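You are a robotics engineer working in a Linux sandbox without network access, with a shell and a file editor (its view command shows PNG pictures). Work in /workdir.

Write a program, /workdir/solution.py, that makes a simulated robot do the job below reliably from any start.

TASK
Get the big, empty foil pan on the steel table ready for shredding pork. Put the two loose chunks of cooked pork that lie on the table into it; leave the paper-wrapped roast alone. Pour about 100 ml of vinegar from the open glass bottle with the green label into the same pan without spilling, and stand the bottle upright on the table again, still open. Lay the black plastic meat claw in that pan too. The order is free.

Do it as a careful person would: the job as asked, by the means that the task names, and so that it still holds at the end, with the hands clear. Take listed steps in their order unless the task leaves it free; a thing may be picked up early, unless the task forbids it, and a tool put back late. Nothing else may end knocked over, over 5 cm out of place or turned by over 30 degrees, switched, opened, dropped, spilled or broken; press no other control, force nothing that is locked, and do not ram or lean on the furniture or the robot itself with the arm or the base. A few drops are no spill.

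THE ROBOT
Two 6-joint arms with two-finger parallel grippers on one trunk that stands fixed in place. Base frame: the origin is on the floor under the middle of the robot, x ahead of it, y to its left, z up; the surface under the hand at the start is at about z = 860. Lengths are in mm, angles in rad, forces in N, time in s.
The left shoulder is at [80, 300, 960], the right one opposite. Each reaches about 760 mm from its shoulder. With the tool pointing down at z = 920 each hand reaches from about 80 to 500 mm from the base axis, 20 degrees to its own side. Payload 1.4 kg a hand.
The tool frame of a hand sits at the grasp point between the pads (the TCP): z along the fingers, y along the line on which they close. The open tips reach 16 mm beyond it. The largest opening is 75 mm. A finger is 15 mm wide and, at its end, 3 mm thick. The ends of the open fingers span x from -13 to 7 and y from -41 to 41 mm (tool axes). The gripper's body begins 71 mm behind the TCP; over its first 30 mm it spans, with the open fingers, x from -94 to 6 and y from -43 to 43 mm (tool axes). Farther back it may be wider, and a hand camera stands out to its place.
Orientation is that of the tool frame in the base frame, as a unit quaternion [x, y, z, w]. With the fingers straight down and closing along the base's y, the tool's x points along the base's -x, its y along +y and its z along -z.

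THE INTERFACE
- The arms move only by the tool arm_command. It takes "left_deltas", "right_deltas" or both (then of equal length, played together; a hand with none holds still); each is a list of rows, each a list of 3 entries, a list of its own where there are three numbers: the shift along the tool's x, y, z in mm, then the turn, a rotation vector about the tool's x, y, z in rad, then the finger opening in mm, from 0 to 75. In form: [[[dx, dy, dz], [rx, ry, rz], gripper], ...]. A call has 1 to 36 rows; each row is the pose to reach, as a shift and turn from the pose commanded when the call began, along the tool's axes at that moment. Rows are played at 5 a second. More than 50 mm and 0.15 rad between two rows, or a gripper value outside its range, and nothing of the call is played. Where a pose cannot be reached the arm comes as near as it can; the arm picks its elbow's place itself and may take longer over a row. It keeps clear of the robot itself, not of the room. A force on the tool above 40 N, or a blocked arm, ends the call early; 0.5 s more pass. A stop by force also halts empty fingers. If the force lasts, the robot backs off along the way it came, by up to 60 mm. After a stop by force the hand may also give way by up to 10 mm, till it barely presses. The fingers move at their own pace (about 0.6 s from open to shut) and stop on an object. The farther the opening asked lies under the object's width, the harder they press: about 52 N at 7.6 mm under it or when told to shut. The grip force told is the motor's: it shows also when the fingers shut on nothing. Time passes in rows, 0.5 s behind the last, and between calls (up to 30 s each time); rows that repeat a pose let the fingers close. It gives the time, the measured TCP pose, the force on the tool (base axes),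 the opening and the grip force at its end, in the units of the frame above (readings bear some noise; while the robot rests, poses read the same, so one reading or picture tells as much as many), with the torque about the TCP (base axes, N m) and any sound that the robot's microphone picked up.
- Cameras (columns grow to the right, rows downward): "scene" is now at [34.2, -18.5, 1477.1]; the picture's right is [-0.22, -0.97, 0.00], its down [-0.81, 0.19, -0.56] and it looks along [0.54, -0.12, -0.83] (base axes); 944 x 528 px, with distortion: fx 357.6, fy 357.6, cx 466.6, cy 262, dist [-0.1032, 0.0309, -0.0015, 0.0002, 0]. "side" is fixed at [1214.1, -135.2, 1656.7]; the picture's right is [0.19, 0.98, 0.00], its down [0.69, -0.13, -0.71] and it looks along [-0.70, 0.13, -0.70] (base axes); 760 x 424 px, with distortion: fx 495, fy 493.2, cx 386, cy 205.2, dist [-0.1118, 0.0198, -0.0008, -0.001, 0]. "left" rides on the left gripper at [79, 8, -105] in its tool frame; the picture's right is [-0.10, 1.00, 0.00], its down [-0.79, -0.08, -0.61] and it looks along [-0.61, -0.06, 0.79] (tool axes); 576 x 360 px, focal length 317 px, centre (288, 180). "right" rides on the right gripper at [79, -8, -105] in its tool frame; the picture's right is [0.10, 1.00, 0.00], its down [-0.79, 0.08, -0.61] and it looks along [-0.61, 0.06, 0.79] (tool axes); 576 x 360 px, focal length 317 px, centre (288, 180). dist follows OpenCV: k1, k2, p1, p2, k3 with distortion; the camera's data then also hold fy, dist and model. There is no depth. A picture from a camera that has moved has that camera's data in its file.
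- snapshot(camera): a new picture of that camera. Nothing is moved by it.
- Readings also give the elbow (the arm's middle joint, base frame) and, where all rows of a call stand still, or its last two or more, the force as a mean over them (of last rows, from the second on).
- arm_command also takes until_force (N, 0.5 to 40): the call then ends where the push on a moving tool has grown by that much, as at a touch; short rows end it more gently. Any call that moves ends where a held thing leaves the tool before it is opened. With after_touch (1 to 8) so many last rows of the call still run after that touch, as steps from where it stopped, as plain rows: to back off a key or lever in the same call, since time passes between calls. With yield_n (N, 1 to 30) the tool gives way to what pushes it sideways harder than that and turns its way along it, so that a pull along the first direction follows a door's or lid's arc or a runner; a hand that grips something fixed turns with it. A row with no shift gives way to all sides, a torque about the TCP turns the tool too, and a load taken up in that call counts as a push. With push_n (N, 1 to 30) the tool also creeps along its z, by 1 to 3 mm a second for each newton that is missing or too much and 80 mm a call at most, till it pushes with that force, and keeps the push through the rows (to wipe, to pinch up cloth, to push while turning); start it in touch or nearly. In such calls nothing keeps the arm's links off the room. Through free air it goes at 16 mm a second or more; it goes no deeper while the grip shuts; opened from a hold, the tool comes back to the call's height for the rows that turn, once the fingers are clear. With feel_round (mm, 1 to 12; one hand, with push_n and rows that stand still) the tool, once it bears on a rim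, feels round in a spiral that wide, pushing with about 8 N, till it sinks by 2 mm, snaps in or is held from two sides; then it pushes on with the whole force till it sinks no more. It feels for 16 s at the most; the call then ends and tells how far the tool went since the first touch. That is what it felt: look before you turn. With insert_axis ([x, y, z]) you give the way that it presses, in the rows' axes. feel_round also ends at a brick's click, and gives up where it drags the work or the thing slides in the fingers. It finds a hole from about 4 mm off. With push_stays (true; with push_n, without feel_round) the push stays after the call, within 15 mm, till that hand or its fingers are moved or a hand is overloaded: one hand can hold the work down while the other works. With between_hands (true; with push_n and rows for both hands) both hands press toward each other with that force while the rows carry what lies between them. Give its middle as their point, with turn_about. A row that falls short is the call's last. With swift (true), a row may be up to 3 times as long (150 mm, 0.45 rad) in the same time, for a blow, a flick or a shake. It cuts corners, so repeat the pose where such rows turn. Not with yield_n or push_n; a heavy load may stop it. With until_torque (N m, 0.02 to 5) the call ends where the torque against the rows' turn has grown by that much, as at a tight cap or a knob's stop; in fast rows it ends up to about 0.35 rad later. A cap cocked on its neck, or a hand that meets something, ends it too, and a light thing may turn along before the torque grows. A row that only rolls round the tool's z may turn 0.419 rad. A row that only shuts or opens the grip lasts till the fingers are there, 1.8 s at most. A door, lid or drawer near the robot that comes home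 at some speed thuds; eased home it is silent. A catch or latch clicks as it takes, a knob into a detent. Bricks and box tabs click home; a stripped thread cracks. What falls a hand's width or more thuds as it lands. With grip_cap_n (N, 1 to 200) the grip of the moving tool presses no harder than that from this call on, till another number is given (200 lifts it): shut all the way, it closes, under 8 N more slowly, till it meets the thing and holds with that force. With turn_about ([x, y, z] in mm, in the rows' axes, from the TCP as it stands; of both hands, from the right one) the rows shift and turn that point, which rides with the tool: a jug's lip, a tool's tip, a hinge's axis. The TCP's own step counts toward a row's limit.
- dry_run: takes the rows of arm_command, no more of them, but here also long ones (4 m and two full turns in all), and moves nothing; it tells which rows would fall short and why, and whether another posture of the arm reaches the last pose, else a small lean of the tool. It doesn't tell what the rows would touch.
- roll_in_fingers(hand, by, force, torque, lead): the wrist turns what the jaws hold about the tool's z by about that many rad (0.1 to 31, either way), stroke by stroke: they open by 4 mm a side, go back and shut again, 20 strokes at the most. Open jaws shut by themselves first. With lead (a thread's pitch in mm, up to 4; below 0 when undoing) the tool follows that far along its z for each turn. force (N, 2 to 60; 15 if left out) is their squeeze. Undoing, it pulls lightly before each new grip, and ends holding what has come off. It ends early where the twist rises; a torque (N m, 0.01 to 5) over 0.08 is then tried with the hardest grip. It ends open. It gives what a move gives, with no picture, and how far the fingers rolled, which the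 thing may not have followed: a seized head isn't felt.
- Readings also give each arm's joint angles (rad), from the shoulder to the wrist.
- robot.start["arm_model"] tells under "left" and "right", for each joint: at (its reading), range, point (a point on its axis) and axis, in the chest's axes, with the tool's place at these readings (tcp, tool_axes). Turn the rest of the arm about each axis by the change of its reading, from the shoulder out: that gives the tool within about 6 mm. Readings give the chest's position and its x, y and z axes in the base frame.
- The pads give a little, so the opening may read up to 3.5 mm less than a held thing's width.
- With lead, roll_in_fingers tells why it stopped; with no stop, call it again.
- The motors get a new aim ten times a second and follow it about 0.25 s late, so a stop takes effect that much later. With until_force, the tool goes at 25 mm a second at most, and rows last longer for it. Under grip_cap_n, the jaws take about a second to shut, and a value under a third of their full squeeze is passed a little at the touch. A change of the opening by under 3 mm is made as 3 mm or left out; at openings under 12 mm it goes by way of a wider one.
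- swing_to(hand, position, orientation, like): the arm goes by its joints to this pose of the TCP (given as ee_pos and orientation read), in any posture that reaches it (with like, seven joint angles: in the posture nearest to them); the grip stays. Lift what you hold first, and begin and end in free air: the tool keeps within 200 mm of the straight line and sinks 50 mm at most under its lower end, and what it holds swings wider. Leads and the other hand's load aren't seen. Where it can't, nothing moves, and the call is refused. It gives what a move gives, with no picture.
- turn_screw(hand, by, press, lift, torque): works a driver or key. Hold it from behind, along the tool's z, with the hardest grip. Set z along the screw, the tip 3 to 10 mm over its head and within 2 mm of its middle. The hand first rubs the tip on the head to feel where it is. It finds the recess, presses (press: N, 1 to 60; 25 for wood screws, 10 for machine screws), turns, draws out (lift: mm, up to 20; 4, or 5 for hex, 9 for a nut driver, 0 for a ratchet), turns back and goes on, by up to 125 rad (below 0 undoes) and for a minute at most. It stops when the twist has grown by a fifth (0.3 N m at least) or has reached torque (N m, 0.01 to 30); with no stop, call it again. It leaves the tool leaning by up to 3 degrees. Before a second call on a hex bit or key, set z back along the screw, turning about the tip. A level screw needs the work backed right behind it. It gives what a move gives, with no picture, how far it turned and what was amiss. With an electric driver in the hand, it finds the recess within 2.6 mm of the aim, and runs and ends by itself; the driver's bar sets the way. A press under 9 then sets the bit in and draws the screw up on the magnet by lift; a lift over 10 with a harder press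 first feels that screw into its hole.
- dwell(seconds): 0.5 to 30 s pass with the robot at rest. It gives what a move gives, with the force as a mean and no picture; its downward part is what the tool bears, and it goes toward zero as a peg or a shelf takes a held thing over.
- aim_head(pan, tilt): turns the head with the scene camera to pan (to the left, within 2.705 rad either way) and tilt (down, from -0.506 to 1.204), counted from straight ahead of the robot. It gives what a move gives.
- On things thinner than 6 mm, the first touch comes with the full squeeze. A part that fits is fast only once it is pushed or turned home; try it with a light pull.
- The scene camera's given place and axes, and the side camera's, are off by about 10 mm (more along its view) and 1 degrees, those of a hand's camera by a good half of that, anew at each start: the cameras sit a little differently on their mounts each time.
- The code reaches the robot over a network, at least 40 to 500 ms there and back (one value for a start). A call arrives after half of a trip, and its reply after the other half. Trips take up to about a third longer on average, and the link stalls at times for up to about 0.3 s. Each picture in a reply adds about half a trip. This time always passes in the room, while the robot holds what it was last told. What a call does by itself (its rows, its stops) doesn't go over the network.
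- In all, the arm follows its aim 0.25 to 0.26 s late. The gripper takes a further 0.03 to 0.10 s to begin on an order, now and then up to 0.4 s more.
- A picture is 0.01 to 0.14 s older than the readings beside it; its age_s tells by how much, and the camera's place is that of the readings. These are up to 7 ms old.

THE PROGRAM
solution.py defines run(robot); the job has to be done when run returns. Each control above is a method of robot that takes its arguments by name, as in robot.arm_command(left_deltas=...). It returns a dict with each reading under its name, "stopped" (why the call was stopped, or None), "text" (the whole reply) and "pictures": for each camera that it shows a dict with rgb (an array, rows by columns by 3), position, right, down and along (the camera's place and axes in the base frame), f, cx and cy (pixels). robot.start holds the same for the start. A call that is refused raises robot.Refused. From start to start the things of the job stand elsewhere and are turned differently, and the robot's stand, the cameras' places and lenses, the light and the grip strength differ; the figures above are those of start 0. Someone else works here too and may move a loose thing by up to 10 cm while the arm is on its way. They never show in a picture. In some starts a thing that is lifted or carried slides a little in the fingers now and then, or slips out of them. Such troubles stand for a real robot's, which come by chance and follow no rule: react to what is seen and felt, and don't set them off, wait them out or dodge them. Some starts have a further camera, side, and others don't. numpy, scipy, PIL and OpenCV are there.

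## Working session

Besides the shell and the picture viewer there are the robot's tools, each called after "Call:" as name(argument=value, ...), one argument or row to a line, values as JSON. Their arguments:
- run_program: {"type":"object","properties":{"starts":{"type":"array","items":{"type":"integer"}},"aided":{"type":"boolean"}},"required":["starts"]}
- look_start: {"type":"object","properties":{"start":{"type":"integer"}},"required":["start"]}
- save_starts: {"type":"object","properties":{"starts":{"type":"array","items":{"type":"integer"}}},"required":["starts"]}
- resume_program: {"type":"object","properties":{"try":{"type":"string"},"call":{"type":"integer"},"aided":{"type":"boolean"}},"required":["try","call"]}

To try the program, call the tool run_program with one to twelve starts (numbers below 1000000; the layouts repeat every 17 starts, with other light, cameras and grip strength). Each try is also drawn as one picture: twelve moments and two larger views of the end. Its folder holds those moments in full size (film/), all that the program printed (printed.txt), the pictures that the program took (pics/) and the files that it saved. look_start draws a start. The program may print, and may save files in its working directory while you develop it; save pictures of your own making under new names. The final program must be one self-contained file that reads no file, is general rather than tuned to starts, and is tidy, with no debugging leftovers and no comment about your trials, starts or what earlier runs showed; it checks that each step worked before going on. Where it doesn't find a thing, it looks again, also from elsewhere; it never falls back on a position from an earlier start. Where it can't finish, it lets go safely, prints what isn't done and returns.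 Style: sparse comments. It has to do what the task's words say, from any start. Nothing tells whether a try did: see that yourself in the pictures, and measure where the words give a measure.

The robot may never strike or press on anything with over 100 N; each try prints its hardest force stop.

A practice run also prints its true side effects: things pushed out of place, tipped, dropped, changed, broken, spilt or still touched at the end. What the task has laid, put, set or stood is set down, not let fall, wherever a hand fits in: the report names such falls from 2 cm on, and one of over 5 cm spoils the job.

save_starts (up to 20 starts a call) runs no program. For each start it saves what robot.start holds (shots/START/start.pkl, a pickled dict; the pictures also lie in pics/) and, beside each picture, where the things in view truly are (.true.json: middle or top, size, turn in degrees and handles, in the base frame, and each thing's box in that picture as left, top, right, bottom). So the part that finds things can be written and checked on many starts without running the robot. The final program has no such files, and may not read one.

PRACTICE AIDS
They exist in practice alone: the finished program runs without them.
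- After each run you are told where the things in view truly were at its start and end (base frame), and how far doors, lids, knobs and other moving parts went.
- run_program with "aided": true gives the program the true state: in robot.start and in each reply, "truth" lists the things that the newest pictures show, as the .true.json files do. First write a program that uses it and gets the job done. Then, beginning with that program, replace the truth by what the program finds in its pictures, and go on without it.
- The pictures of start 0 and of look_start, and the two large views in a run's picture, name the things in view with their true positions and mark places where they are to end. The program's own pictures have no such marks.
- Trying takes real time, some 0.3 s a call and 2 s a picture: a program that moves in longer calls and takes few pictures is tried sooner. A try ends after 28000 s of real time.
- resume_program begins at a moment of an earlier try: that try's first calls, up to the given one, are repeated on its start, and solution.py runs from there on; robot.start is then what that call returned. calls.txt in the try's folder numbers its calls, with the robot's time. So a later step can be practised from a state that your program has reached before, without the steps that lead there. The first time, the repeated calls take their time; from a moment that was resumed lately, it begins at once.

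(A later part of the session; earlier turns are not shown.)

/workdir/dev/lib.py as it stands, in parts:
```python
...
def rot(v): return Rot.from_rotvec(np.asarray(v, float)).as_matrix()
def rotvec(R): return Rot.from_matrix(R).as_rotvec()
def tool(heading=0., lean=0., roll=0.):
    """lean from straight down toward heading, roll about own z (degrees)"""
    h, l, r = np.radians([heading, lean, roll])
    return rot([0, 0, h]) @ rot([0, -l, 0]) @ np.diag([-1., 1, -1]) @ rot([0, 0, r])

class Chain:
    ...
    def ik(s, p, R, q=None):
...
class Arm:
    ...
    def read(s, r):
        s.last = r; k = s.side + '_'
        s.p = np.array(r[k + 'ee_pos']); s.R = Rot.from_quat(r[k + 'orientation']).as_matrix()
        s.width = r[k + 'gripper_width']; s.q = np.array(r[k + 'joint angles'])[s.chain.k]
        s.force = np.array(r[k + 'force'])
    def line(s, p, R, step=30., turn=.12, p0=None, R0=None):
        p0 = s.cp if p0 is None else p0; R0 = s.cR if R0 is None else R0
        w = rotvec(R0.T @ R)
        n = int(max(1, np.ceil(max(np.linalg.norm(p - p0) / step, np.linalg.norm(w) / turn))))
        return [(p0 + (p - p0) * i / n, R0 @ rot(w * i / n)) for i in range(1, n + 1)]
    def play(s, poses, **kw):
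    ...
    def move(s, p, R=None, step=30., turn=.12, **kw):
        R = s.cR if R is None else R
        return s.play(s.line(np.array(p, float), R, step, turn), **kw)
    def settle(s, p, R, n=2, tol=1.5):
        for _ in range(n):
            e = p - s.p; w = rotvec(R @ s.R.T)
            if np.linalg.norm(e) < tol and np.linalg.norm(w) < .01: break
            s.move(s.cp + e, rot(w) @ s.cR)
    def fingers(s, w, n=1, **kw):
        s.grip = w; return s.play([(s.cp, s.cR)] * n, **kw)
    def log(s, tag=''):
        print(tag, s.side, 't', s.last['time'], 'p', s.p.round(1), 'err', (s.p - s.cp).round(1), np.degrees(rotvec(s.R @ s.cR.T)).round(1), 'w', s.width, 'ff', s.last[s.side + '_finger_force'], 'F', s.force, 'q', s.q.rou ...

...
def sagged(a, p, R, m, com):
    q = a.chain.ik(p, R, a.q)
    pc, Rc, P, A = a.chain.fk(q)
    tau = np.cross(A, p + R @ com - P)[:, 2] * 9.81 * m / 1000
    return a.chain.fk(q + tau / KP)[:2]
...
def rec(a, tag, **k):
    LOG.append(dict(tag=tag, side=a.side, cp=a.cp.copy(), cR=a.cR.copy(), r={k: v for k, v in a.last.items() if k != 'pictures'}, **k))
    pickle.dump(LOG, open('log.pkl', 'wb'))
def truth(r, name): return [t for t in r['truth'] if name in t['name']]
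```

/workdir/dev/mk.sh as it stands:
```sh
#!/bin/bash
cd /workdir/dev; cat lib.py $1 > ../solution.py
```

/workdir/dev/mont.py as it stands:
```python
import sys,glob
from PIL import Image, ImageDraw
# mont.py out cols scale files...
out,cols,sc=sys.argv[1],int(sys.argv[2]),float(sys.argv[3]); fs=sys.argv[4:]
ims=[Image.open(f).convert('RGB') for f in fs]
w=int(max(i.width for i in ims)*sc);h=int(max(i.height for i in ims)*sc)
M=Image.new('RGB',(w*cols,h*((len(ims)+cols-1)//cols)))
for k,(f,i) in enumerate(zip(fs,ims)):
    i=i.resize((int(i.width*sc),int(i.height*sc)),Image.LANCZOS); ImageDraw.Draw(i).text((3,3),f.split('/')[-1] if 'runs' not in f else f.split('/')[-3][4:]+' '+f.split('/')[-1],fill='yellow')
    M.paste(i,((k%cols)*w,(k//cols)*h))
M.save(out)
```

```bash
cd /workdir; head -16 runs/005_start1/printed.txt | cut -c1-260; python3 dev/mont.py /tmp/a.png 3 .8 $(ls runs/005_start1/pics/*left.png | tail -11 | head -3) $(ls runs/005_start1/pics/*left.png | tail -6); python3 - <<'E'
import glob
from PIL import Image
fs=sorted(glob.glob('runs/005_start1/pics/*scene.png'))[1:]
M=Image.new('RGB',(4*420,2*420))
for k,f in enumerate(fs): M.paste(Image.open(f).crop((290,90,570,370)).resize((420,420),Image.BICUBIC),((k%4)*420,(k//4)*420))
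M.save('/tmp/b.png')
E
```

```text
at left t 18.6 p [554.9 282.  958.9] err [-1.8  0.7  2.6] [-0.2 -0.6  0.8] w 75.0 ff 0.0 F [-5.2  0.5  0.7] q [ 0.07  0.22  2.27 -0.67  1.65 -0.08]
shut left t 21.2 p [556.5 278.3 961.3] err [-0.2 -3.   5. ] [-1.1 -1.  -0.4] w 63.9 ff 52.5 F [-4.7 -0.1 -0.3] q [ 0.07  0.22  2.26 -0.67  1.62 -0.08]
[{'name': 'condiment bottle', 'centre': [555.0, 272.0, 979.0], 'size': [66.0, 66.0, 233.0], 'yaw': -11.0, 'tilt': 11, 'foot_top_z': [857.0, 1101.0]}]
loaded left t 24.1 p [557.3 277.6 964.2] err [-14.3  -0.  -52.6] [ 0.2  9.9 -0.2] w 63.9 ff 51.7 F [ 0.4 -0.4 -4. ] q [ 0.07  0.21  2.26 -0.67  1.62 -0.07]
lift left t 26.7 p [ 555.8  276.4 1055.3] err [ -9.5  -1.6 -74.3] [ 0.4 12.5 -0.4] w 63.9 ff 52.2 F [ -3.8   2.  -12. ] q [ 0.07  0.05  2.01 -0.21  1.62 -0.07]
[ -0.7  -1.9 -16. ]
w0 1 1063.3 [ 1.  -0.9 -8.1] [ 0.07  0.04  2.   -0.21  1.62 -0.07] [3.57, -0.11, -5.69]
STOP stopped in row 12 (left hand): the arm was blocked; the commanded pose is now the measured one
w0 -1 1007.7 [-20.6   0.  -64. ] [ 0.07  0.07  2.02 -0.06  1.61 -0.07] [-0.28, 0.09, -4.41]
STOP stopped in row 33 (left hand): the arm was blocked; the commanded pose is now the measured one
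w0 1 1050.9 [ -8.2   1.4 -20.7] [ 0.07  0.03  2.03 -0.2   1.62 -0.07] [0.11, -0.1, -4.48]
STOP stopped in row 20 (left hand): the arm was blocked; the commanded pose is now the measured one
w0 -1 1045.7 [ -7.   -0.2 -25.9] [ 0.07  0.04  2.02 -0.18  1.62 -0.07] [0.16, -0.05, -4.38]
[{'name': 'condiment bottle', 'centre': [548.0, 272.0, 1061.0], 'size': [66.0, 66.0, 233.0], 'yaw': -11.0, 'tilt': 12, 'foot_top_z': [937.0, 1184.0]}]
55 [ 9.9 -1.  58. ] 55.01104057721824 [{'name': 'condiment bottle', 'centre': [599.0, 126.0, 1096.0], 'size': [66.0, 66.0, 233.0], 'yaw': -8.0, 'tilt': 68, 'foot_top_z': [1021.0, 1172.0]}]
65 [11.1 -0.1 60.1] 64.46515895825276 [{'name': 'condiment bottle', 'centre': [602.0, 124.0, 1094.0], 'size': [66.0, 66.0, 233.0], 'yaw': -6.0, 'tilt': 78, 'foot_top_z': [1035.0, 1153.0]}]
```

View /tmp/a.png

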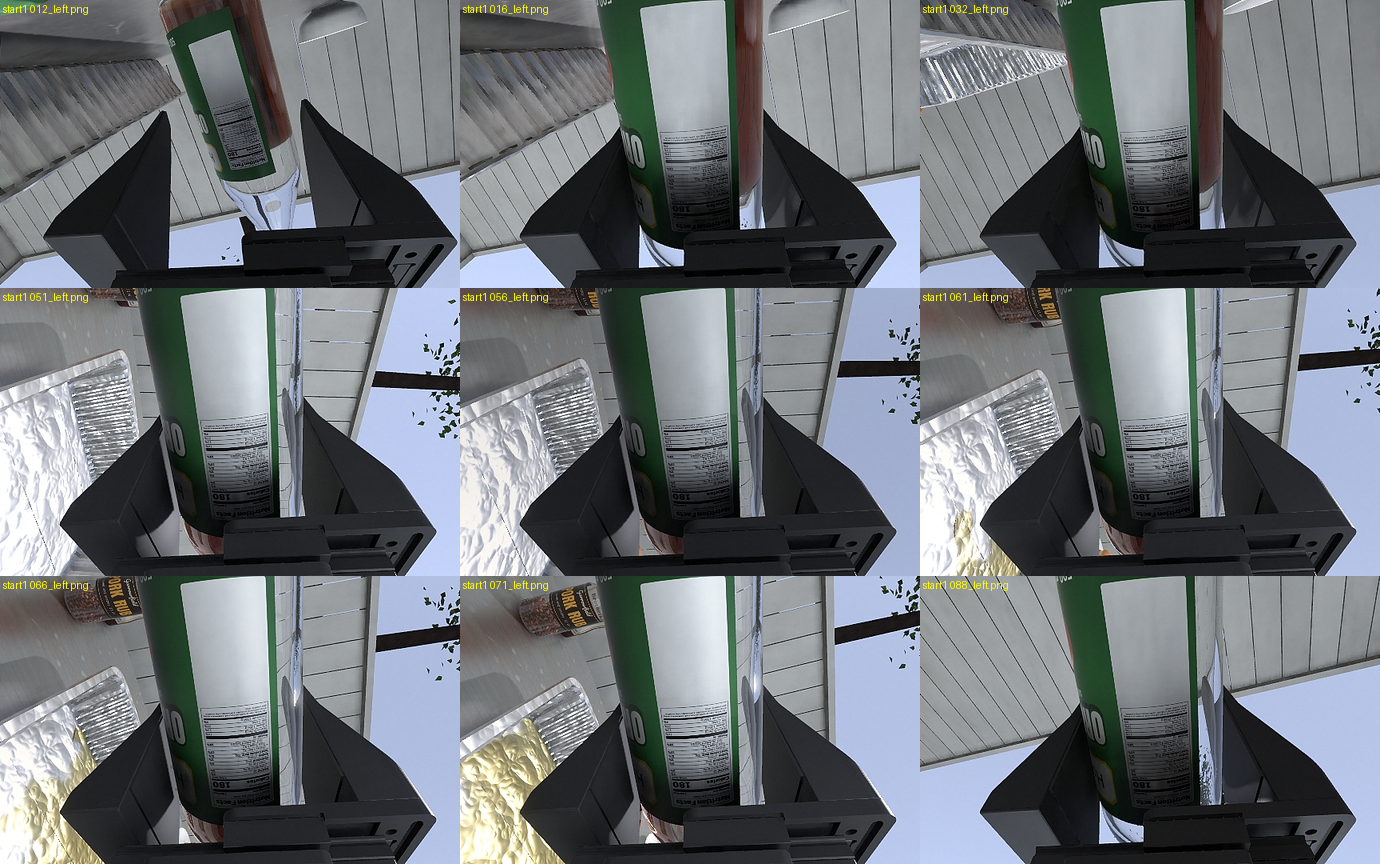

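View /tmp/b.png

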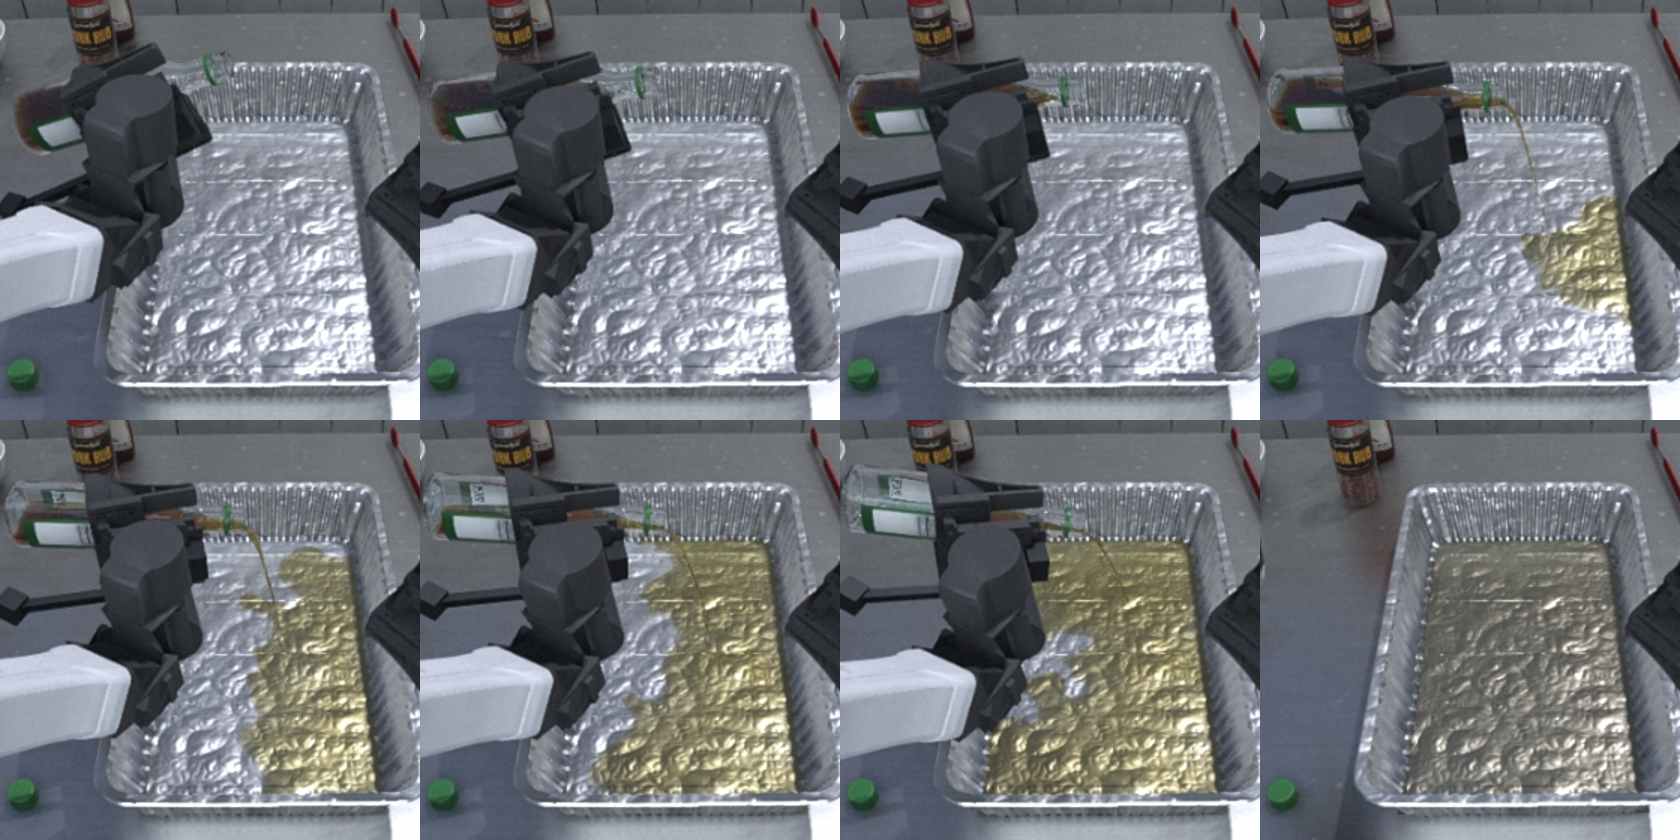

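```bash
cd /workdir/dev; cat > e3.py <<'E'

def run(robot):
    np.set_printoptions(precision=2,suppress=True)
    L,Rr=Arm(robot,'left'),Arm(robot,'right')
    b=np.array(truth(robot.start,'bottle')[0]['centre']); pan=np.array(truth(robot.start,'pan')[0]['centre'])
    L.move(L.cp+[0,0,110])
    R=tool(0,75,-6); g=np.array([b[0]+3,b[1],860+95.])
    L.move(g+[-170,0,70],tool(0,60,-6))
    L.move(g+[-120,0,10],R)
    L.move(g+[-70,0,0],R); L.settle(g+[-70,0,0],R)
    L.move(L.cp+[70,0,0],step=10)
    L.fingers(0,5); L.log('shut')
    g,R=L.p.copy(),L.R.copy(); com=np.zeros(3); m=.6
    L.move(*sagged(L,g,R,m,com),step=10)
    w=g+[0,0,170]
    c=sagged(L,w,R,m,com)
    L.move(*c,step=15); L.log('lift'); print(L.last['text'])
    def t(tag,poses,**kw):
        t0=L.last['time']
        s=L.play(poses,**kw)
        print(tag,len(poses),'dt %.1f'%(L.last['time']-t0),'err',L.p-poses[-1][0],np.degrees(rotvec(L.R@poses[-1][1].T)),L.force)
        if s:
            L.read(robot.dwell(seconds=1))
            L.cp,L.cR=sagged(L,L.p,L.R,m,com); L.move(*c,step=15); L.log('rec')
    for n in (1,2,3,4,8): t('static',[c]*n)
    for st in (10,5,2,1):
        t('down%g'%st,L.line(c[0]-[0,0,20],c[1],step=st))
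        t('up%g'%st,L.line(c[0],c[1],step=st))
    for st in (.05,.02,.01):
        t('roll%g'%st,L.line(c[0],c[1]@rot([0,0,.2]),turn=st))
        t('back%g'%st,L.line(c[0],c[1],turn=st))
    t('down+static',L.line(c[0]-[0,0,20],c[1],step=5)+[(c[0]-[0,0,20],c[1])]*6)
    t('up+static',L.line(c[0],c[1],step=5)+[c]*6)
E
./mk.sh e3.py
```

```text
(no output)
```

Call:
run_program(
  starts=[1],
  aided=true,
)

```text
start 1: the program ran to its end; ended at 142 s after 50 calls; force stops 0; side effects: cider vinegar is still touched; picture: runs/006_start1/film.png
truly, at the start (base frame, mm): piece of pork middle [436.0, -260.0, 885.0], turned 0.0 degrees; big foil pan middle [630.0, -10.0, 900.0], turned 0.0 degrees; piece of pork middle [432.0, -380.0, 887.0], turned 0.0 degrees; condiment bottle middle [550.0, 280.0, 976.0], turned 0.0 degrees; carving table top [800.0, 250.0, 860.0], turned 0.0 degrees; meat claw middle [632.0, -266.0, 871.0], turned 8.0 degrees; lid middle [420.0, 250.0, 869.0], turned 0.0 degrees; middle table drawer middle [511.0, 250.0, 719.0], slid to 0.0 (shut 0.0, open 380.0); right table drawer middle [511.0, -440.0, 719.0], slid to 0.0 (shut 0.0, open 380.0); kitchen scale tare button middle [614.0, -525.0, 879.0], slid to -0.0 (shut 0.0, open 2.0); kitchen scale middle [700.0, -470.0, 869.0], turned -90.0 degrees
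truly, at the end (base frame, mm): piece of pork middle [436.0, -260.0, 885.0], turned 0.0 degrees; big foil pan middle [630.0, -10.0, 900.0], turned 0.0 degrees; piece of pork middle [432.0, -380.0, 887.0], turned 0.0 degrees; condiment bottle middle [547.0, 279.0, 1133.0], turned 0.0 degrees; carving table top [800.0, 250.0, 860.0], turned 0.0 degrees; meat claw middle [632.0, -266.0, 871.0], turned 8.0 degrees; lid middle [420.0, 250.0, 869.0], turned 0.0 degrees; right table drawer middle [511.0, -440.0, 719.0], slid to 0.0 (shut 0.0, open 380.0); kitchen scale tare button middle [614.0, -525.0, 879.0], slid to -0.0 (shut 0.0, open 2.0); middle table drawer middle [511.0, 250.0, 719.0], slid to 0.0 (shut 0.0, open 380.0); kitchen scale middle [700.0, -470.0, 869.0], turned -90.0 degrees; lid middle [985.0, 250.0, 1008.0], turned -90.0 degrees
truly, parts that move: middle table drawer slides from 0 (shut) to 380 (open) mm: 0 at the start, 0 to 0 on the way, 0 at the end; right table drawer slides from 0 (shut) to 380 (open) mm: 0 at the start, 0 to 0 on the way, 0 at the end; kitchen scale tare button slides from 0 (shut) to 2 (open) mm: -0 at the start, -0 to -0 on the way, -0 at the end
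-3.7]
STOP stopped in row 6 (left hand): the arm was blocked; the commanded pose is now the measured one
rec left t 69.7 p [ 542.7  280.4 1060.3] err [0. 0. 0.] [0. 0. 0.] w 63.9 ff 51.6 F [-0.3 -1.  -4.2] q [0.04 0.05 1.83 0.13 1.6  0.12]
STOP stopped in row 36 (left hand): the arm was blocked; the commanded pose is now the measured one
down1 116 dt 16.9 err [ -22.69    1.2  -119.01] [ 0.89 22.39 -0.16] [ 0.  -1.2 -4.4]
rec left t 90.8 p [ 557.5  279.9 1108.8] err [ -3.7   0.2 -85.4] [ 0.3 14.1 -0.2] w 63.9 ff 52.5 F [ -0.8   0.5 -11. ] q [0.04 0.03 1.81 0.02 1.6  0.12]
STOP stopped in row 1 (left hand): the arm was blocked; the commanded pose is now the measured one
up1 1 dt 1.6 err [ -19.09    0.7  -134.61] [ 0.88 23.89 -0.25] [ 1.  -0.6 -4.3]
STOP stopped in row 6 (left hand): the arm was blocked; the commanded pose is now the measured one
rec left t 97.0 p [ 542.   280.3 1058. ] err [0. 0. 0.] [0. 0. 0.] w 63.9 ff 51.9 F [ 1.4 -0.4 -3.5] q [0.04 0.06 1.84 0.14 1.6  0.12]
roll0.05 10 dt 3.0 err [ -1.89   0.9  -33.61] [-0.32  4.55 -0.01] [ -3.   -0.1 -10.9]
STOP stopped in row 4 (left hand): the arm was blocked; the commanded pose is now the measured one
back0.05 4 dt 2.2 err [-11.29  -0.3  -90.81] [ 1.03 15.45 -0.18] [ 0.1  0.3 -3.9]
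rec left t 105.5 p [ 553.7  279.4 1116.7] err [ -7.5  -0.3 -77.5] [ 0.6 13.4 -0.1] w 63.9 ff 52.6 F [-3.6  0.4 -8.6] q [0.04 0.01 1.8  0.03 1.61 0.12]
roll0.02 10 dt 2.9 err [ -6.49   0.6  -74.31] [-0.11 12.78 -0.14] [-3.4  0.2 -9.2]
back0.02 11 dt 3.2 err [ -5.79  -0.7  -73.71] [ 1.04 12.74 -0.19] [-2.3 -0.9 -7.5]
roll0.01 21 dt 5.1 err [ -5.89   1.3  -71.91] [-0.35 12.3  -0.08] [-0.9 -0.3 -7.7]
back0.01 21 dt 5.3 err [ -5.09  -1.1  -71.21] [ 1.04 12.26 -0.16] [-1.9  0.  -8. ]
STOP stopped in row 10 (left hand): the arm was blocked; the commanded pose is now the measured one
down+static 10 dt 3.4 err [ -21.79   -0.1  -119.71] [ 1.7  22.55 -0.35] [-0.5  0.2 -4.9]
STOP stopped in row 6 (left hand): the arm was blocked; the commanded pose is now the measured one
rec left t 130.0 p [ 542.7  278.7 1059. ] err [0. 0. 0.] [0. 0. 0.] w 63.9 ff 51.9 F [ 0.2  0.2 -4.7] q [0.04 0.06 1.84 0.13 1.6  0.11]
STOP stopped in row 34 (left hand): the arm was blocked; the commanded pose is now the measured one
up+static 34 dt 8.3 err [-12.59  -1.   -91.21] [ 0.54 15.44 -0.33] [ 0.4  0.1 -4.6]
rec left t 141.8 p [ 554.   279.3 1119.2] err [ -7.2  -0.4 -75. ] [ 0.6 12.8 -0.2] w 63.9 ff 52.1 F [-5.1 -0.2 -9.7] q [0.04 0.   1.81 0.02 1.61 0.12]
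```

```bash
cd /workdir; grep -v '^left_\|^right\|^chest' $(ls -d runs/* | tail -1)/printed.txt | cut -c1-200
```

```text
shut left t 14.8 p [556.1 280.  960. ] err [-0.6 -0.7  3.1] [-0.2 -0.7 -0. ] w 63.9 ff 51.7 F [-3.3  0.2 -0.2] q [ 0.04  0.22  2.27 -0.68  1.61  0.11]
STOP stopped in row 7 (left hand): the arm was blocked; the commanded pose is now the measured one
lift left t 21.8 p [ 557.9  280.  1121.1] err [ -3.3   0.3 -73.1] [ 0.4 11.8  0. ] w 63.9 ff 52.0 F [  0.    1.7 -10.4] q [ 0.04  0.01  1.81 -0.01  1.61  0.12]
time: 21.8
left joints allow a turn about the tool's z of: [2.094, -1.92]
head pan, tilt: [-0.089, 0.948]
stops so far: 1
static 1 dt 1.1 err [ -3.69  -0.1  -73.51] [ 0.32 12.02  0.11] [-0.3  1.1 -9.9]
static 2 dt 1.3 err [ -3.69  -0.1  -73.21] [ 0.32 12.02  0.11] [-0.2  0.6 -8.7]
static 3 dt 1.6 err [ -3.69  -0.1  -73.01] [ 0.32 12.02  0.11] [ 0.4 -0.3 -9.5]
static 4 dt 1.8 err [ -3.69  -0.1  -72.71] [ 0.32 11.86  0.12] [-0.3 -0.1 -8.9]
static 8 dt 2.5 err [ -3.69  -0.4  -72.41] [ 0.32 11.86  0.12] [-0.2  0.3 -8.1]
down10 2 dt 1.3 err [ -5.49   1.   -68.11] [ 0.32 12.28  0.26] [ 9.2 -1.6 -2.3]
up10 2 dt 1.4 err [ -3.49  -0.3  -71.61] [ 0.32 11.79  0.12] [ 0.  -0.2 -9.8]
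STOP stopped in row 4 (left hand): the arm was blocked; the commanded pose is now the measured one
down5 4 dt 2.3 err [ -20.49    1.1  -119.01] [ 0.98 22.57  0.07] [-0.3  0.3 -3.2]
STOP stopped in row 6 (left hand): the arm was blocked; the commanded pose is now the measured one
rec left t 39.7 p [ 542.2  280.7 1060.7] err [0. 0. 0.] [0. 0. 0.] w 63.9 ff 51.9 F [-0.1 -0.5 -4.6] q [0.04 0.05 1.83 0.14 1.61 0.12]
STOP stopped in row 27 (left hand): the arm was blocked; the commanded pose is now the measured one
up5 27 dt 6.8 err [-12.09   1.2  -90.31] [ 0.63 15.21  0.08] [ 0.7 -0.2 -5.6]
STOP stopped in row 3 (left hand): the arm was blocked; the commanded pose is now the measured one
rec left t 50.6 p [ 539.6  281.1 1070.1] err [0. 0. 0.] [0. 0. 0.] w 63.9 ff 52.3 F [ 0.5  0.6 -4.5] q [0.04 0.03 1.83 0.14 1.61 0.11]
STOP stopped in row 36 (left hand): the arm was blocked; the commanded pose is now the measured one
down2 54 dt 8.7 err [ -21.99    1.8  -111.51] [ 0.91 21.48  0.05] [-0.6 -0.1 -5.5]
rec left t 63.6 p [ 556.7  280.9 1112.1] err [ -4.5   1.2 -82.1] [ 0.3 13.7 -0.2] w 63.9 ff 51.9 F [-0.6 -0.6 -9.6] q [0.04 0.02 1.81 0.02 1.6  0.12]
STOP stopped in row 1 (left hand): the arm was blocked; the commanded pose is now the measured one
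up2 1 dt 1.6 err [ -19.89    1.1  -132.21] [ 0.96 23.73 -0.16] [ 1.  -0.2 -3.7]
STOP stopped in row 6 (left hand): the arm was blocked; the commanded pose is now the measured one
rec left t 69.7 p [ 542.7  280.4 1060.3] err [0. 0. 0.] [0. 0. 0.] w 63.9 ff 51.6 F [-0.3 -1.  -4.2] q [0.04 0.05 1.83 0.13 1.6  0.12]
STOP stopped in row 36 (left hand): the arm was blocked; the commanded pose is now the measured one
down1 116 dt 16.9 err [ -22.69    1.2  -119.01] [ 0.89 22.39 -0.16] [ 0.  -1.2 -4.4]
rec left t 90.8 p [ 557.5  279.9 1108.8] err [ -3.7   0.2 -85.4] [ 0.3 14.1 -0.2] w 63.9 ff 52.5 F [ -0.8   0.5 -11. ] q [0.04 0.03 1.81 0.02 1.6  0.12]
STOP stopped in row 1 (left hand): the arm was blocked; the commanded pose is now the measured one
up1 1 dt 1.6 err [ -19.09    0.7  -134.61] [ 0.88 23.89 -0.25] [ 1.  -0.6 -4.3]
STOP stopped in row 6 (left hand): the arm was blocked; the commanded pose is now the measured one
rec left t 97.0 p [ 542.   280.3 1058. ] err [0. 0. 0.] [0. 0. 0.] w 63.9 ff 51.9 F [ 1.4 -0.4 -3.5] q [0.04 0.06 1.84 0.14 1.6  0.12]
roll0.05 10 dt 3.0 err [ -1.89   0.9  -33.61] [-0.32  4.55 -0.01] [ -3.   -0.1 -10.9]
STOP stopped in row 4 (left hand): the arm was blocked; the commanded pose is now the measured one
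back0.05 4 dt 2.2 err [-11.29  -0.3  -90.81] [ 1.03 15.45 -0.18] [ 0.1  0.3 -3.9]
rec left t 105.5 p [ 553.7  279.4 1116.7] err [ -7.5  -0.3 -77.5] [ 0.6 13.4 -0.1] w 63.9 ff 52.6 F [-3.6  0.4 -8.6] q [0.04 0.01 1.8  0.03 1.61 0.12]
roll0.02 10 dt 2.9 err [ -6.49   0.6  -74.31] [-0.11 12.78 -0.14] [-3.4  0.2 -9.2]
back0.02 11 dt 3.2 err [ -5.79  -0.7  -73.71] [ 1.04 12.74 -0.19] [-2.3 -0.9 -7.5]
roll0.01 21 dt 5.1 err [ -5.89   1.3  -71.91] [-0.35 12.3  -0.08] [-0.9 -0.3 -7.7]
back0.01 21 dt 5.3 err [ -5.09  -1.1  -71.21] [ 1.04 12.26 -0.16] [-1.9  0.  -8. ]
STOP stopped in row 10 (left hand): the arm was blocked; the commanded pose is now the measured one
down+static 10 dt 3.4 err [ -21.79   -0.1  -119.71] [ 1.7  22.55 -0.35] [-0.5  0.2 -4.9]
STOP stopped in row 6 (left hand): the arm was blocked; the commanded pose is now the measured one
rec left t 130.0 p [ 542.7  278.7 1059. ] err [0. 0. 0.] [0. 0. 0.] w 63.9 ff 51.9 F [ 0.2  0.2 -4.7] q [0.04 0.06 1.84 0.13 1.6  0.11]
STOP stopped in row 34 (left hand): the arm was blocked; the commanded pose is now the measured one
up+static 34 dt 8.3 err [-12.59  -1.   -91.21] [ 0.54 15.44 -0.33] [ 0.4  0.1 -4.6]
rec left t 141.8 p [ 554.   279.3 1119.2] err [ -7.2  -0.4 -75. ] [ 0.6 12.8 -0.2] w 63.9 ff 52.1 F [-5.1 -0.2 -9.7] q [0.04 0.   1.81 0.02 1.61 0.12]
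```

```bash
cd /workdir/dev; cat > e4.py <<'E'

def run(robot):
    np.set_printoptions(precision=2,suppress=True)
    L,Rr=Arm(robot,'left'),Arm(robot,'right')
    b=np.array(truth(robot.start,'bottle')[0]['centre']); pan=np.array(truth(robot.start,'pan')[0]['centre'])
    L.move(L.cp+[0,0,110])
    R=tool(0,75,-6); g=np.array([b[0]+3,b[1],860+95.])
    L.move(g+[-170,0,70],tool(0,60,-6))
    L.move(g+[-120,0,10],R)
    L.move(g+[-70,0,0],R); L.settle(g+[-70,0,0],R)
    L.move(L.cp+[70,0,0],step=10)
    L.fingers(0,5); L.log('shut')
    g,R0=L.p.copy(),L.R.copy(); com=np.zeros(3); m=.6
    w=g+[0,0,170]
    L.move(*sagged(L,w,R0,m,com),step=15); L.log('lift')
    def sync(c):
        r=robot.swing_to(hand='left',position=c[0].tolist(),orientation=Rot.from_matrix(c[1]).as_quat().tolist())
        L.read(r); L.cp,L.cR=c
        if r['stopped']: print('swing',r['stopped'])
    for yaw,dl in ((0,0),(20,0),(35,0),(45,0),(55,0),(65,0),(0,15),(0,30)):
        R=rot([0,0,np.radians(yaw)])@rot([0,np.radians(dl),0])@R0
        w2=w-[0,0,dl*1.]
        c=sagged(L,w2,R,m,com); d=sagged(L,w2-[0,0,20],R,m,com)
        sync(c); L.log('sync %d %d'%(yaw,dl))
        for k in range(6):
            T=(d,c)[k%2]
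            s=L.move(*T,step=5 if k<4 else 12)
            if s: print('  ',k,'stop'); sync(T)
            else:
                qc=L.chain.ik(*T,L.q); qm=L.chain.ik(L.p,L.R,L.q)
                print('  ',k,'err %.1f %.3f'%(np.linalg.norm(L.p-T[0]),np.linalg.norm(rotvec(L.R@T[1].T))),np.round((qm-qc)*1000),L.force); rec(L,'t')
E
./mk.sh e4.py
```

```text
(no output)
```

Call:
run_program(
  starts=[1],
  aided=true,
)

```text
start 1: the program crashed; ended at 79 s after 46 calls; force stops 0; side effects: cider vinegar is still touched; picture: runs/007_start1/film.png
truly, at the start (base frame, mm): piece of pork middle [436.0, -260.0, 885.0], turned 0.0 degrees; big foil pan middle [630.0, -10.0, 900.0], turned 0.0 degrees; piece of pork middle [432.0, -380.0, 887.0], turned 0.0 degrees; condiment bottle middle [550.0, 280.0, 976.0], turned 0.0 degrees; carving table top [800.0, 250.0, 860.0], turned 0.0 degrees; meat claw middle [632.0, -266.0, 871.0], turned 8.0 degrees; lid middle [420.0, 250.0, 869.0], turned 0.0 degrees; middle table drawer middle [511.0, 250.0, 719.0], slid to 0.0 (shut 0.0, open 380.0); right table drawer middle [511.0, -440.0, 719.0], slid to 0.0 (shut 0.0, open 380.0); kitchen scale tare button middle [614.0, -525.0, 879.0], slid to -0.0 (shut 0.0, open 2.0); kitchen scale middle [700.0, -470.0, 869.0], turned -90.0 degrees
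truly, at the end (base frame, mm): piece of pork middle [436.0, -260.0, 885.0], turned 0.0 degrees; big foil pan middle [630.0, -10.0, 900.0], turned 0.0 degrees; piece of pork middle [432.0, -380.0, 887.0], turned 0.0 degrees; condiment bottle middle [549.0, 265.0, 1149.0], turned 49.0 degrees; carving table top [800.0, 250.0, 860.0], turned 0.0 degrees; meat claw middle [632.0, -266.0, 871.0], turned 8.0 degrees; lid middle [420.0, 250.0, 869.0], turned 0.0 degrees; right table drawer middle [511.0, -440.0, 719.0], slid to 0.0 (shut 0.0, open 380.0); kitchen scale tare button middle [614.0, -525.0, 879.0], slid to -0.0 (shut 0.0, open 2.0); middle table drawer middle [511.0, 250.0, 719.0], slid to 0.0 (shut 0.0, open 380.0); kitchen scale middle [700.0, -470.0, 869.0], turned -90.0 degrees; lid middle [985.0, 250.0, 1008.0], turned -90.0 degrees
truly, parts that move: middle table drawer slides from 0 (shut) to 380 (open) mm: 0 at the start, 0 to 0 on the way, 0 at the end; right table drawer slides from 0 (shut) to 380 (open) mm: 0 at the start, 0 to 0 on the way, 0 at the end; kitchen scale tare button slides from 0 (shut) to 2 (open) mm: -0 at the start, -0 to -0 on the way, -0 at the end
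-3.6]
   5 err 61.9 0.188 [ -3.  30.  56. 101. -22.   1.] [ -2.5   1.3 -10. ]
sync 35 0 left t 47.5 p [ 552.7  280.3 1127.8] err [ -4.6  -1.8 -47.2] [ 1.9  9.1 -1.8] w 63.9 ff 51.0 F [ -8.7   3.6 -11.7] q [0.27 0.15 1.6  0.2  2.4  0.4 ]
   0 err 42.8 0.167 [ -2.  27.  19. 117. -37.  -1.] [ 3.6 -0.8 -2.8]
   1 err 47.0 0.161 [ -3.  27.  42.  86. -38.  -4.] [ -5.5   2.2 -10.4]
   2 err 42.2 0.168 [ -2.  31.  13. 120. -35.  -1.] [-0.4 -0.8 -3.7]
   3 err 47.9 0.164 [ -4.  28.  42.  89. -39.  -2.] [-3.7  2.5 -9.7]
   4 err 43.3 0.170 [ -2.  31.  14. 122. -36.   0.] [ 0.2 -1.  -4.7]
   5 err 45.9 0.161 [ -2.  32.  31.  93. -36.  -1.] [-4.9  1.9 -9.7]
sync 45 0 left t 58.5 p [ 553.4  280.6 1127.9] err [ -1.7  -3.  -40.4] [ 1.3  7.9 -2.6] w 63.5 ff 48.8 F [ -9.3   6.6 -12.7] q [0.3  0.25 1.44 0.38 2.59 0.55]
   0 err 37.0 0.146 [ -0.  30.  21.  85. -46.  -4.] [ 1.9 -0.7 -3.5]
   1 err 42.4 0.146 [ -2.  23.  51.  59. -49.  -5.] [-10.    4.9 -12.5]
   2 err 40.4 0.150 [ -1.  29.  33.  76. -49.  -5.] [ 2.8 -1.8 -3.6]
   3 err 39.5 0.136 [ -2.  24.  45.  54. -48.  -5.] [-5.5  2.5 -9.1]
   4 err 39.7 0.151 [ -2.  31.  27.  82. -48.  -4.] [ 1.3 -1.  -4. ]
   5 err 41.7 0.140 [ -2.  24.  51.  53. -50.  -4.] [-3.3  2.  -9.4]
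sync 55 0 left t 69.4 p [ 554.1  280.4 1128.9] err [  2.   -5.5 -34.3] [-0.2  6.7 -2.8] w 63.5 ff 48.0 F [ -8.7   8.  -12.8] q [0.33 0.41 1.16 0.74 2.76 0.82]
   0 err 38.7 0.142 [ -3.  44.  12.  75. -68.   5.] [ 5.5 -3.  -3.3]
   1 err 37.3 0.128 [ -2.  24.  43.  44. -69.   1.] [ -4.4   4.  -10.2]
   2 err 38.5 0.139 [ -1.  42.  16.  66. -66.   2.] [ 2.6 -0.5 -6.3]
   3 err 36.9 0.126 [ -2.  23.  44.  39. -67.  -1.] [ -5.8   3.4 -11. ]
   4 err 41.1 0.140 [ -1.  43.  24.  63. -64.   5.] [ 8.3 -6.4 -2. ]
   5 err 37.5 0.122 [ -2.  22.  51.  30. -67.  -1.] [-1.9  2.8 -8.6]
Traceback (most recent call last):
  File "solution.py", line 111, in run
    c=sagged(L,w2,R,m,com); d=sagged(L,w2-[0,0,20],R,m,com)
  File "solution.py", line 81, in sagged
    pc, Rc, P, A = a.chain.fk(q)
                   ~~~~~~~~~~^^^
  File "solution.py", line 26, in fk
    for a, p, Ri in zip(s.ax, s.pt, rot(s.ax * (q - s.q0)[:, None])):
                                                ~~^~~~~~
TypeError: unsupported operand type(s) for -: 'NoneType' and 'float'
```

```bash
cd /workdir; grep -v '^left_\|^right\|^chest\|^STOP' $(ls -d runs/* | tail -1)/printed.txt | cut -c1-160 | head -34
```

```text
shut left t 13.4 p [554.  280.  957.9] err [-2.3 -1.   2.3] [-0.2 -0.6  0.1] w 64.2 ff 52.4 F [-3.1  0.4  0.9] q [ 0.04  0.22  2.28 -0.67  1.61  0.12]
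lift left t 17.6 p [ 556.6  278.2 1118.1] err [ -3.   -1.5 -73.6] [ 0.6 12.4 -0.3] w 63.9 ff 50.8 F [-2.   1.2 -9. ] q [0.04 0.02 1.8  0.02 1.61 0.12]
sync 0 0 left t 18.7 p [ 556.7  279.3 1118.2] err [ -2.9  -0.4 -73.5] [ 0.5 12.2 -0.2] w 63.9 ff 51.3 F [ 2.  -0.1 -7.2] q [0.04 0.02 1.8  0.02 1.61 0.12]
   0 stop
   1 err 76.3 0.219 [  0.  50.  53. 116.  -3.   2.] [ -3.2   0.3 -12.4]
   2 stop
   3 err 76.1 0.221 [ -0.  53.  48. 120.  -2.   1.] [  1.9  -0.7 -10.1]
   4 stop
   5 err 74.9 0.216 [ -4.  52.  49. 116.  -7.   1.] [ -3.6   1.2 -11.9]
sync 20 0 left t 35.5 p [ 552.2  280.2 1129.3] err [ -6.8  -0.6 -55.7] [ 1.7 10.  -1.4] w 63.9 ff 51.0 F [-5.4  1.7 -9.1] q [0.18 0.04 1.74 0.07 2.07 0.25]
   0 err 54.4 0.186 [ -3.  25.  31. 130. -23.   1.] [-4.5  1.9 -7.4]
   1 err 58.6 0.184 [ -5.  29.  46. 108. -25.   0.] [-2.3  1.9 -9.1]
   2 err 53.1 0.185 [ -3.  28.  25. 130. -24.  -1.] [ 5.1 -0.3 -2.2]
   3 err 58.4 0.183 [ -3.  30.  45. 106. -25.  -0.] [-4.   1.9 -9.9]
   4 err 56.3 0.193 [ -2.  30.  29. 133. -21.  -0.] [ 1.7  0.2 -3.6]
   5 err 61.9 0.188 [ -3.  30.  56. 101. -22.   1.] [ -2.5   1.3 -10. ]
sync 35 0 left t 47.5 p [ 552.7  280.3 1127.8] err [ -4.6  -1.8 -47.2] [ 1.9  9.1 -1.8] w 63.9 ff 51.0 F [ -8.7   3.6 -11.7] q [0.27 0.15 1.6  0.2  2.4  0.4 ]
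   0 err 42.8 0.167 [ -2.  27.  19. 117. -37.  -1.] [ 3.6 -0.8 -2.8]
   1 err 47.0 0.161 [ -3.  27.  42.  86. -38.  -4.] [ -5.5   2.2 -10.4]
   2 err 42.2 0.168 [ -2.  31.  13. 120. -35.  -1.] [-0.4 -0.8 -3.7]
   3 err 47.9 0.164 [ -4.  28.  42.  89. -39.  -2.] [-3.7  2.5 -9.7]
   4 err 43.3 0.170 [ -2.  31.  14. 122. -36.   0.] [ 0.2 -1.  -4.7]
   5 err 45.9 0.161 [ -2.  32.  31.  93. -36.  -1.] [-4.9  1.9 -9.7]
sync 45 0 left t 58.5 p [ 553.4  280.6 1127.9] err [ -1.7  -3.  -40.4] [ 1.3  7.9 -2.6] w 63.5 ff 48.8 F [ -9.3   6.6 -12.7] q [0.3  0.25 1.44 0.38 2.59 0.55]
   0 err 37.0 0.146 [ -0.  30.  21.  85. -46.  -4.] [ 1.9 -0.7 -3.5]
   1 err 42.4 0.146 [ -2.  23.  51.  59. -49.  -5.] [-10.    4.9 -12.5]
   2 err 40.4 0.150 [ -1.  29.  33.  76. -49.  -5.] [ 2.8 -1.8 -3.6]
   3 err 39.5 0.136 [ -2.  24.  45.  54. -48.  -5.] [-5.5  2.5 -9.1]
   4 err 39.7 0.151 [ -2.  31.  27.  82. -48.  -4.] [ 1.3 -1.  -4. ]
   5 err 41.7 0.140 [ -2.  24.  51.  53. -50.  -4.] [-3.3  2.  -9.4]
sync 55 0 left t 69.4 p [ 554.1  280.4 1128.9] err [  2.   -5.5 -34.3] [-0.2  6.7 -2.8] w 63.5 ff 48.0 F [ -8.7   8.  -12.8] q [0.33 0.41 1.16 0.74 2.76 0.82]
   0 err 38.7 0.142 [ -3.  44.  12.  75. -68.   5.] [ 5.5 -3.  -3.3]
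   1 err 37.3 0.128 [ -2.  24.  43.  44. -69.   1.] [ -4.4   4.  -10.2]
   2 err 38.5 0.139 [ -1.  42.  16.  66. -66.   2.] [ 2.6 -0.5 -6.3]
```

```bash
cd /workdir/dev; cat > e5.py <<'E'

def run(robot):
    np.set_printoptions(precision=2,suppress=True)
    L,Rr=Arm(robot,'left'),Arm(robot,'right')
    T={}
    def shot(tag,cam,a=None):
        r=robot.snapshot(camera=cam)
        T[tag]=dict(pic=r['pictures'][cam],truth=r['truth'],p=a and a.p,R=a and a.R)
        return r
    for a,s in((L,1),(Rr,-1)):
        a.move(a.cp+[0,0,110])
        a.move([200,s*500,1020],tool(s*55,15,0))
    robot.aim_head(pan=0,tilt=.85)
    r=shot('scene','scene')
    b=np.array(truth(r,'bottle')[0]['centre'])
    h=np.degrees(np.arctan2(b[1]-300,b[0]-60))-40; d=np.array([np.cos(np.radians(h)),np.sin(np.radians(h)),0])
    g=np.array([b[0],b[1],955.])
    L.move(g-170*d+[0,0,60],tool(h,55,0)); shot('b1','left',L)
    L.move(g-130*d+[0,0,20],tool(h,68,0)); shot('b2','left',L)
    L.move(g-75*d,tool(h,75,0)); shot('b3','left',L)
    L.move(g-170*d+[0,0,60],tool(h,55,0)); L.move([200,500,1020],tool(55,15,0))
    for i,t in enumerate(truth(r,'pork')):
        c=np.array(t['centre']); R=tool(0,10,0)
        Rr.move(c+[-10,0,130],R); shot(f'p{i}a','right',Rr)
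        Rr.move(c+[0,0,60],R); shot(f'p{i}b','right',Rr)
        Rr.move(c+[0,0,130],R)
    t=truth(r,'claw')[0]; c=np.array(t['handles'][0]); h=np.degrees(np.arctan2(c[1]+300,c[0]-60))
    Rr.move(c+[-15,0,130],tool(h,25,90+h-8)); shot('ca','right',Rr)
    Rr.move(c+[0,0,55],tool(h,15,90+h-8)); shot('cb','right',Rr)
    shot('scene2','scene')
    pickle.dump(T,open('data.pkl','wb'))
E
./mk.sh e5.py
```

```text
(no output)
```

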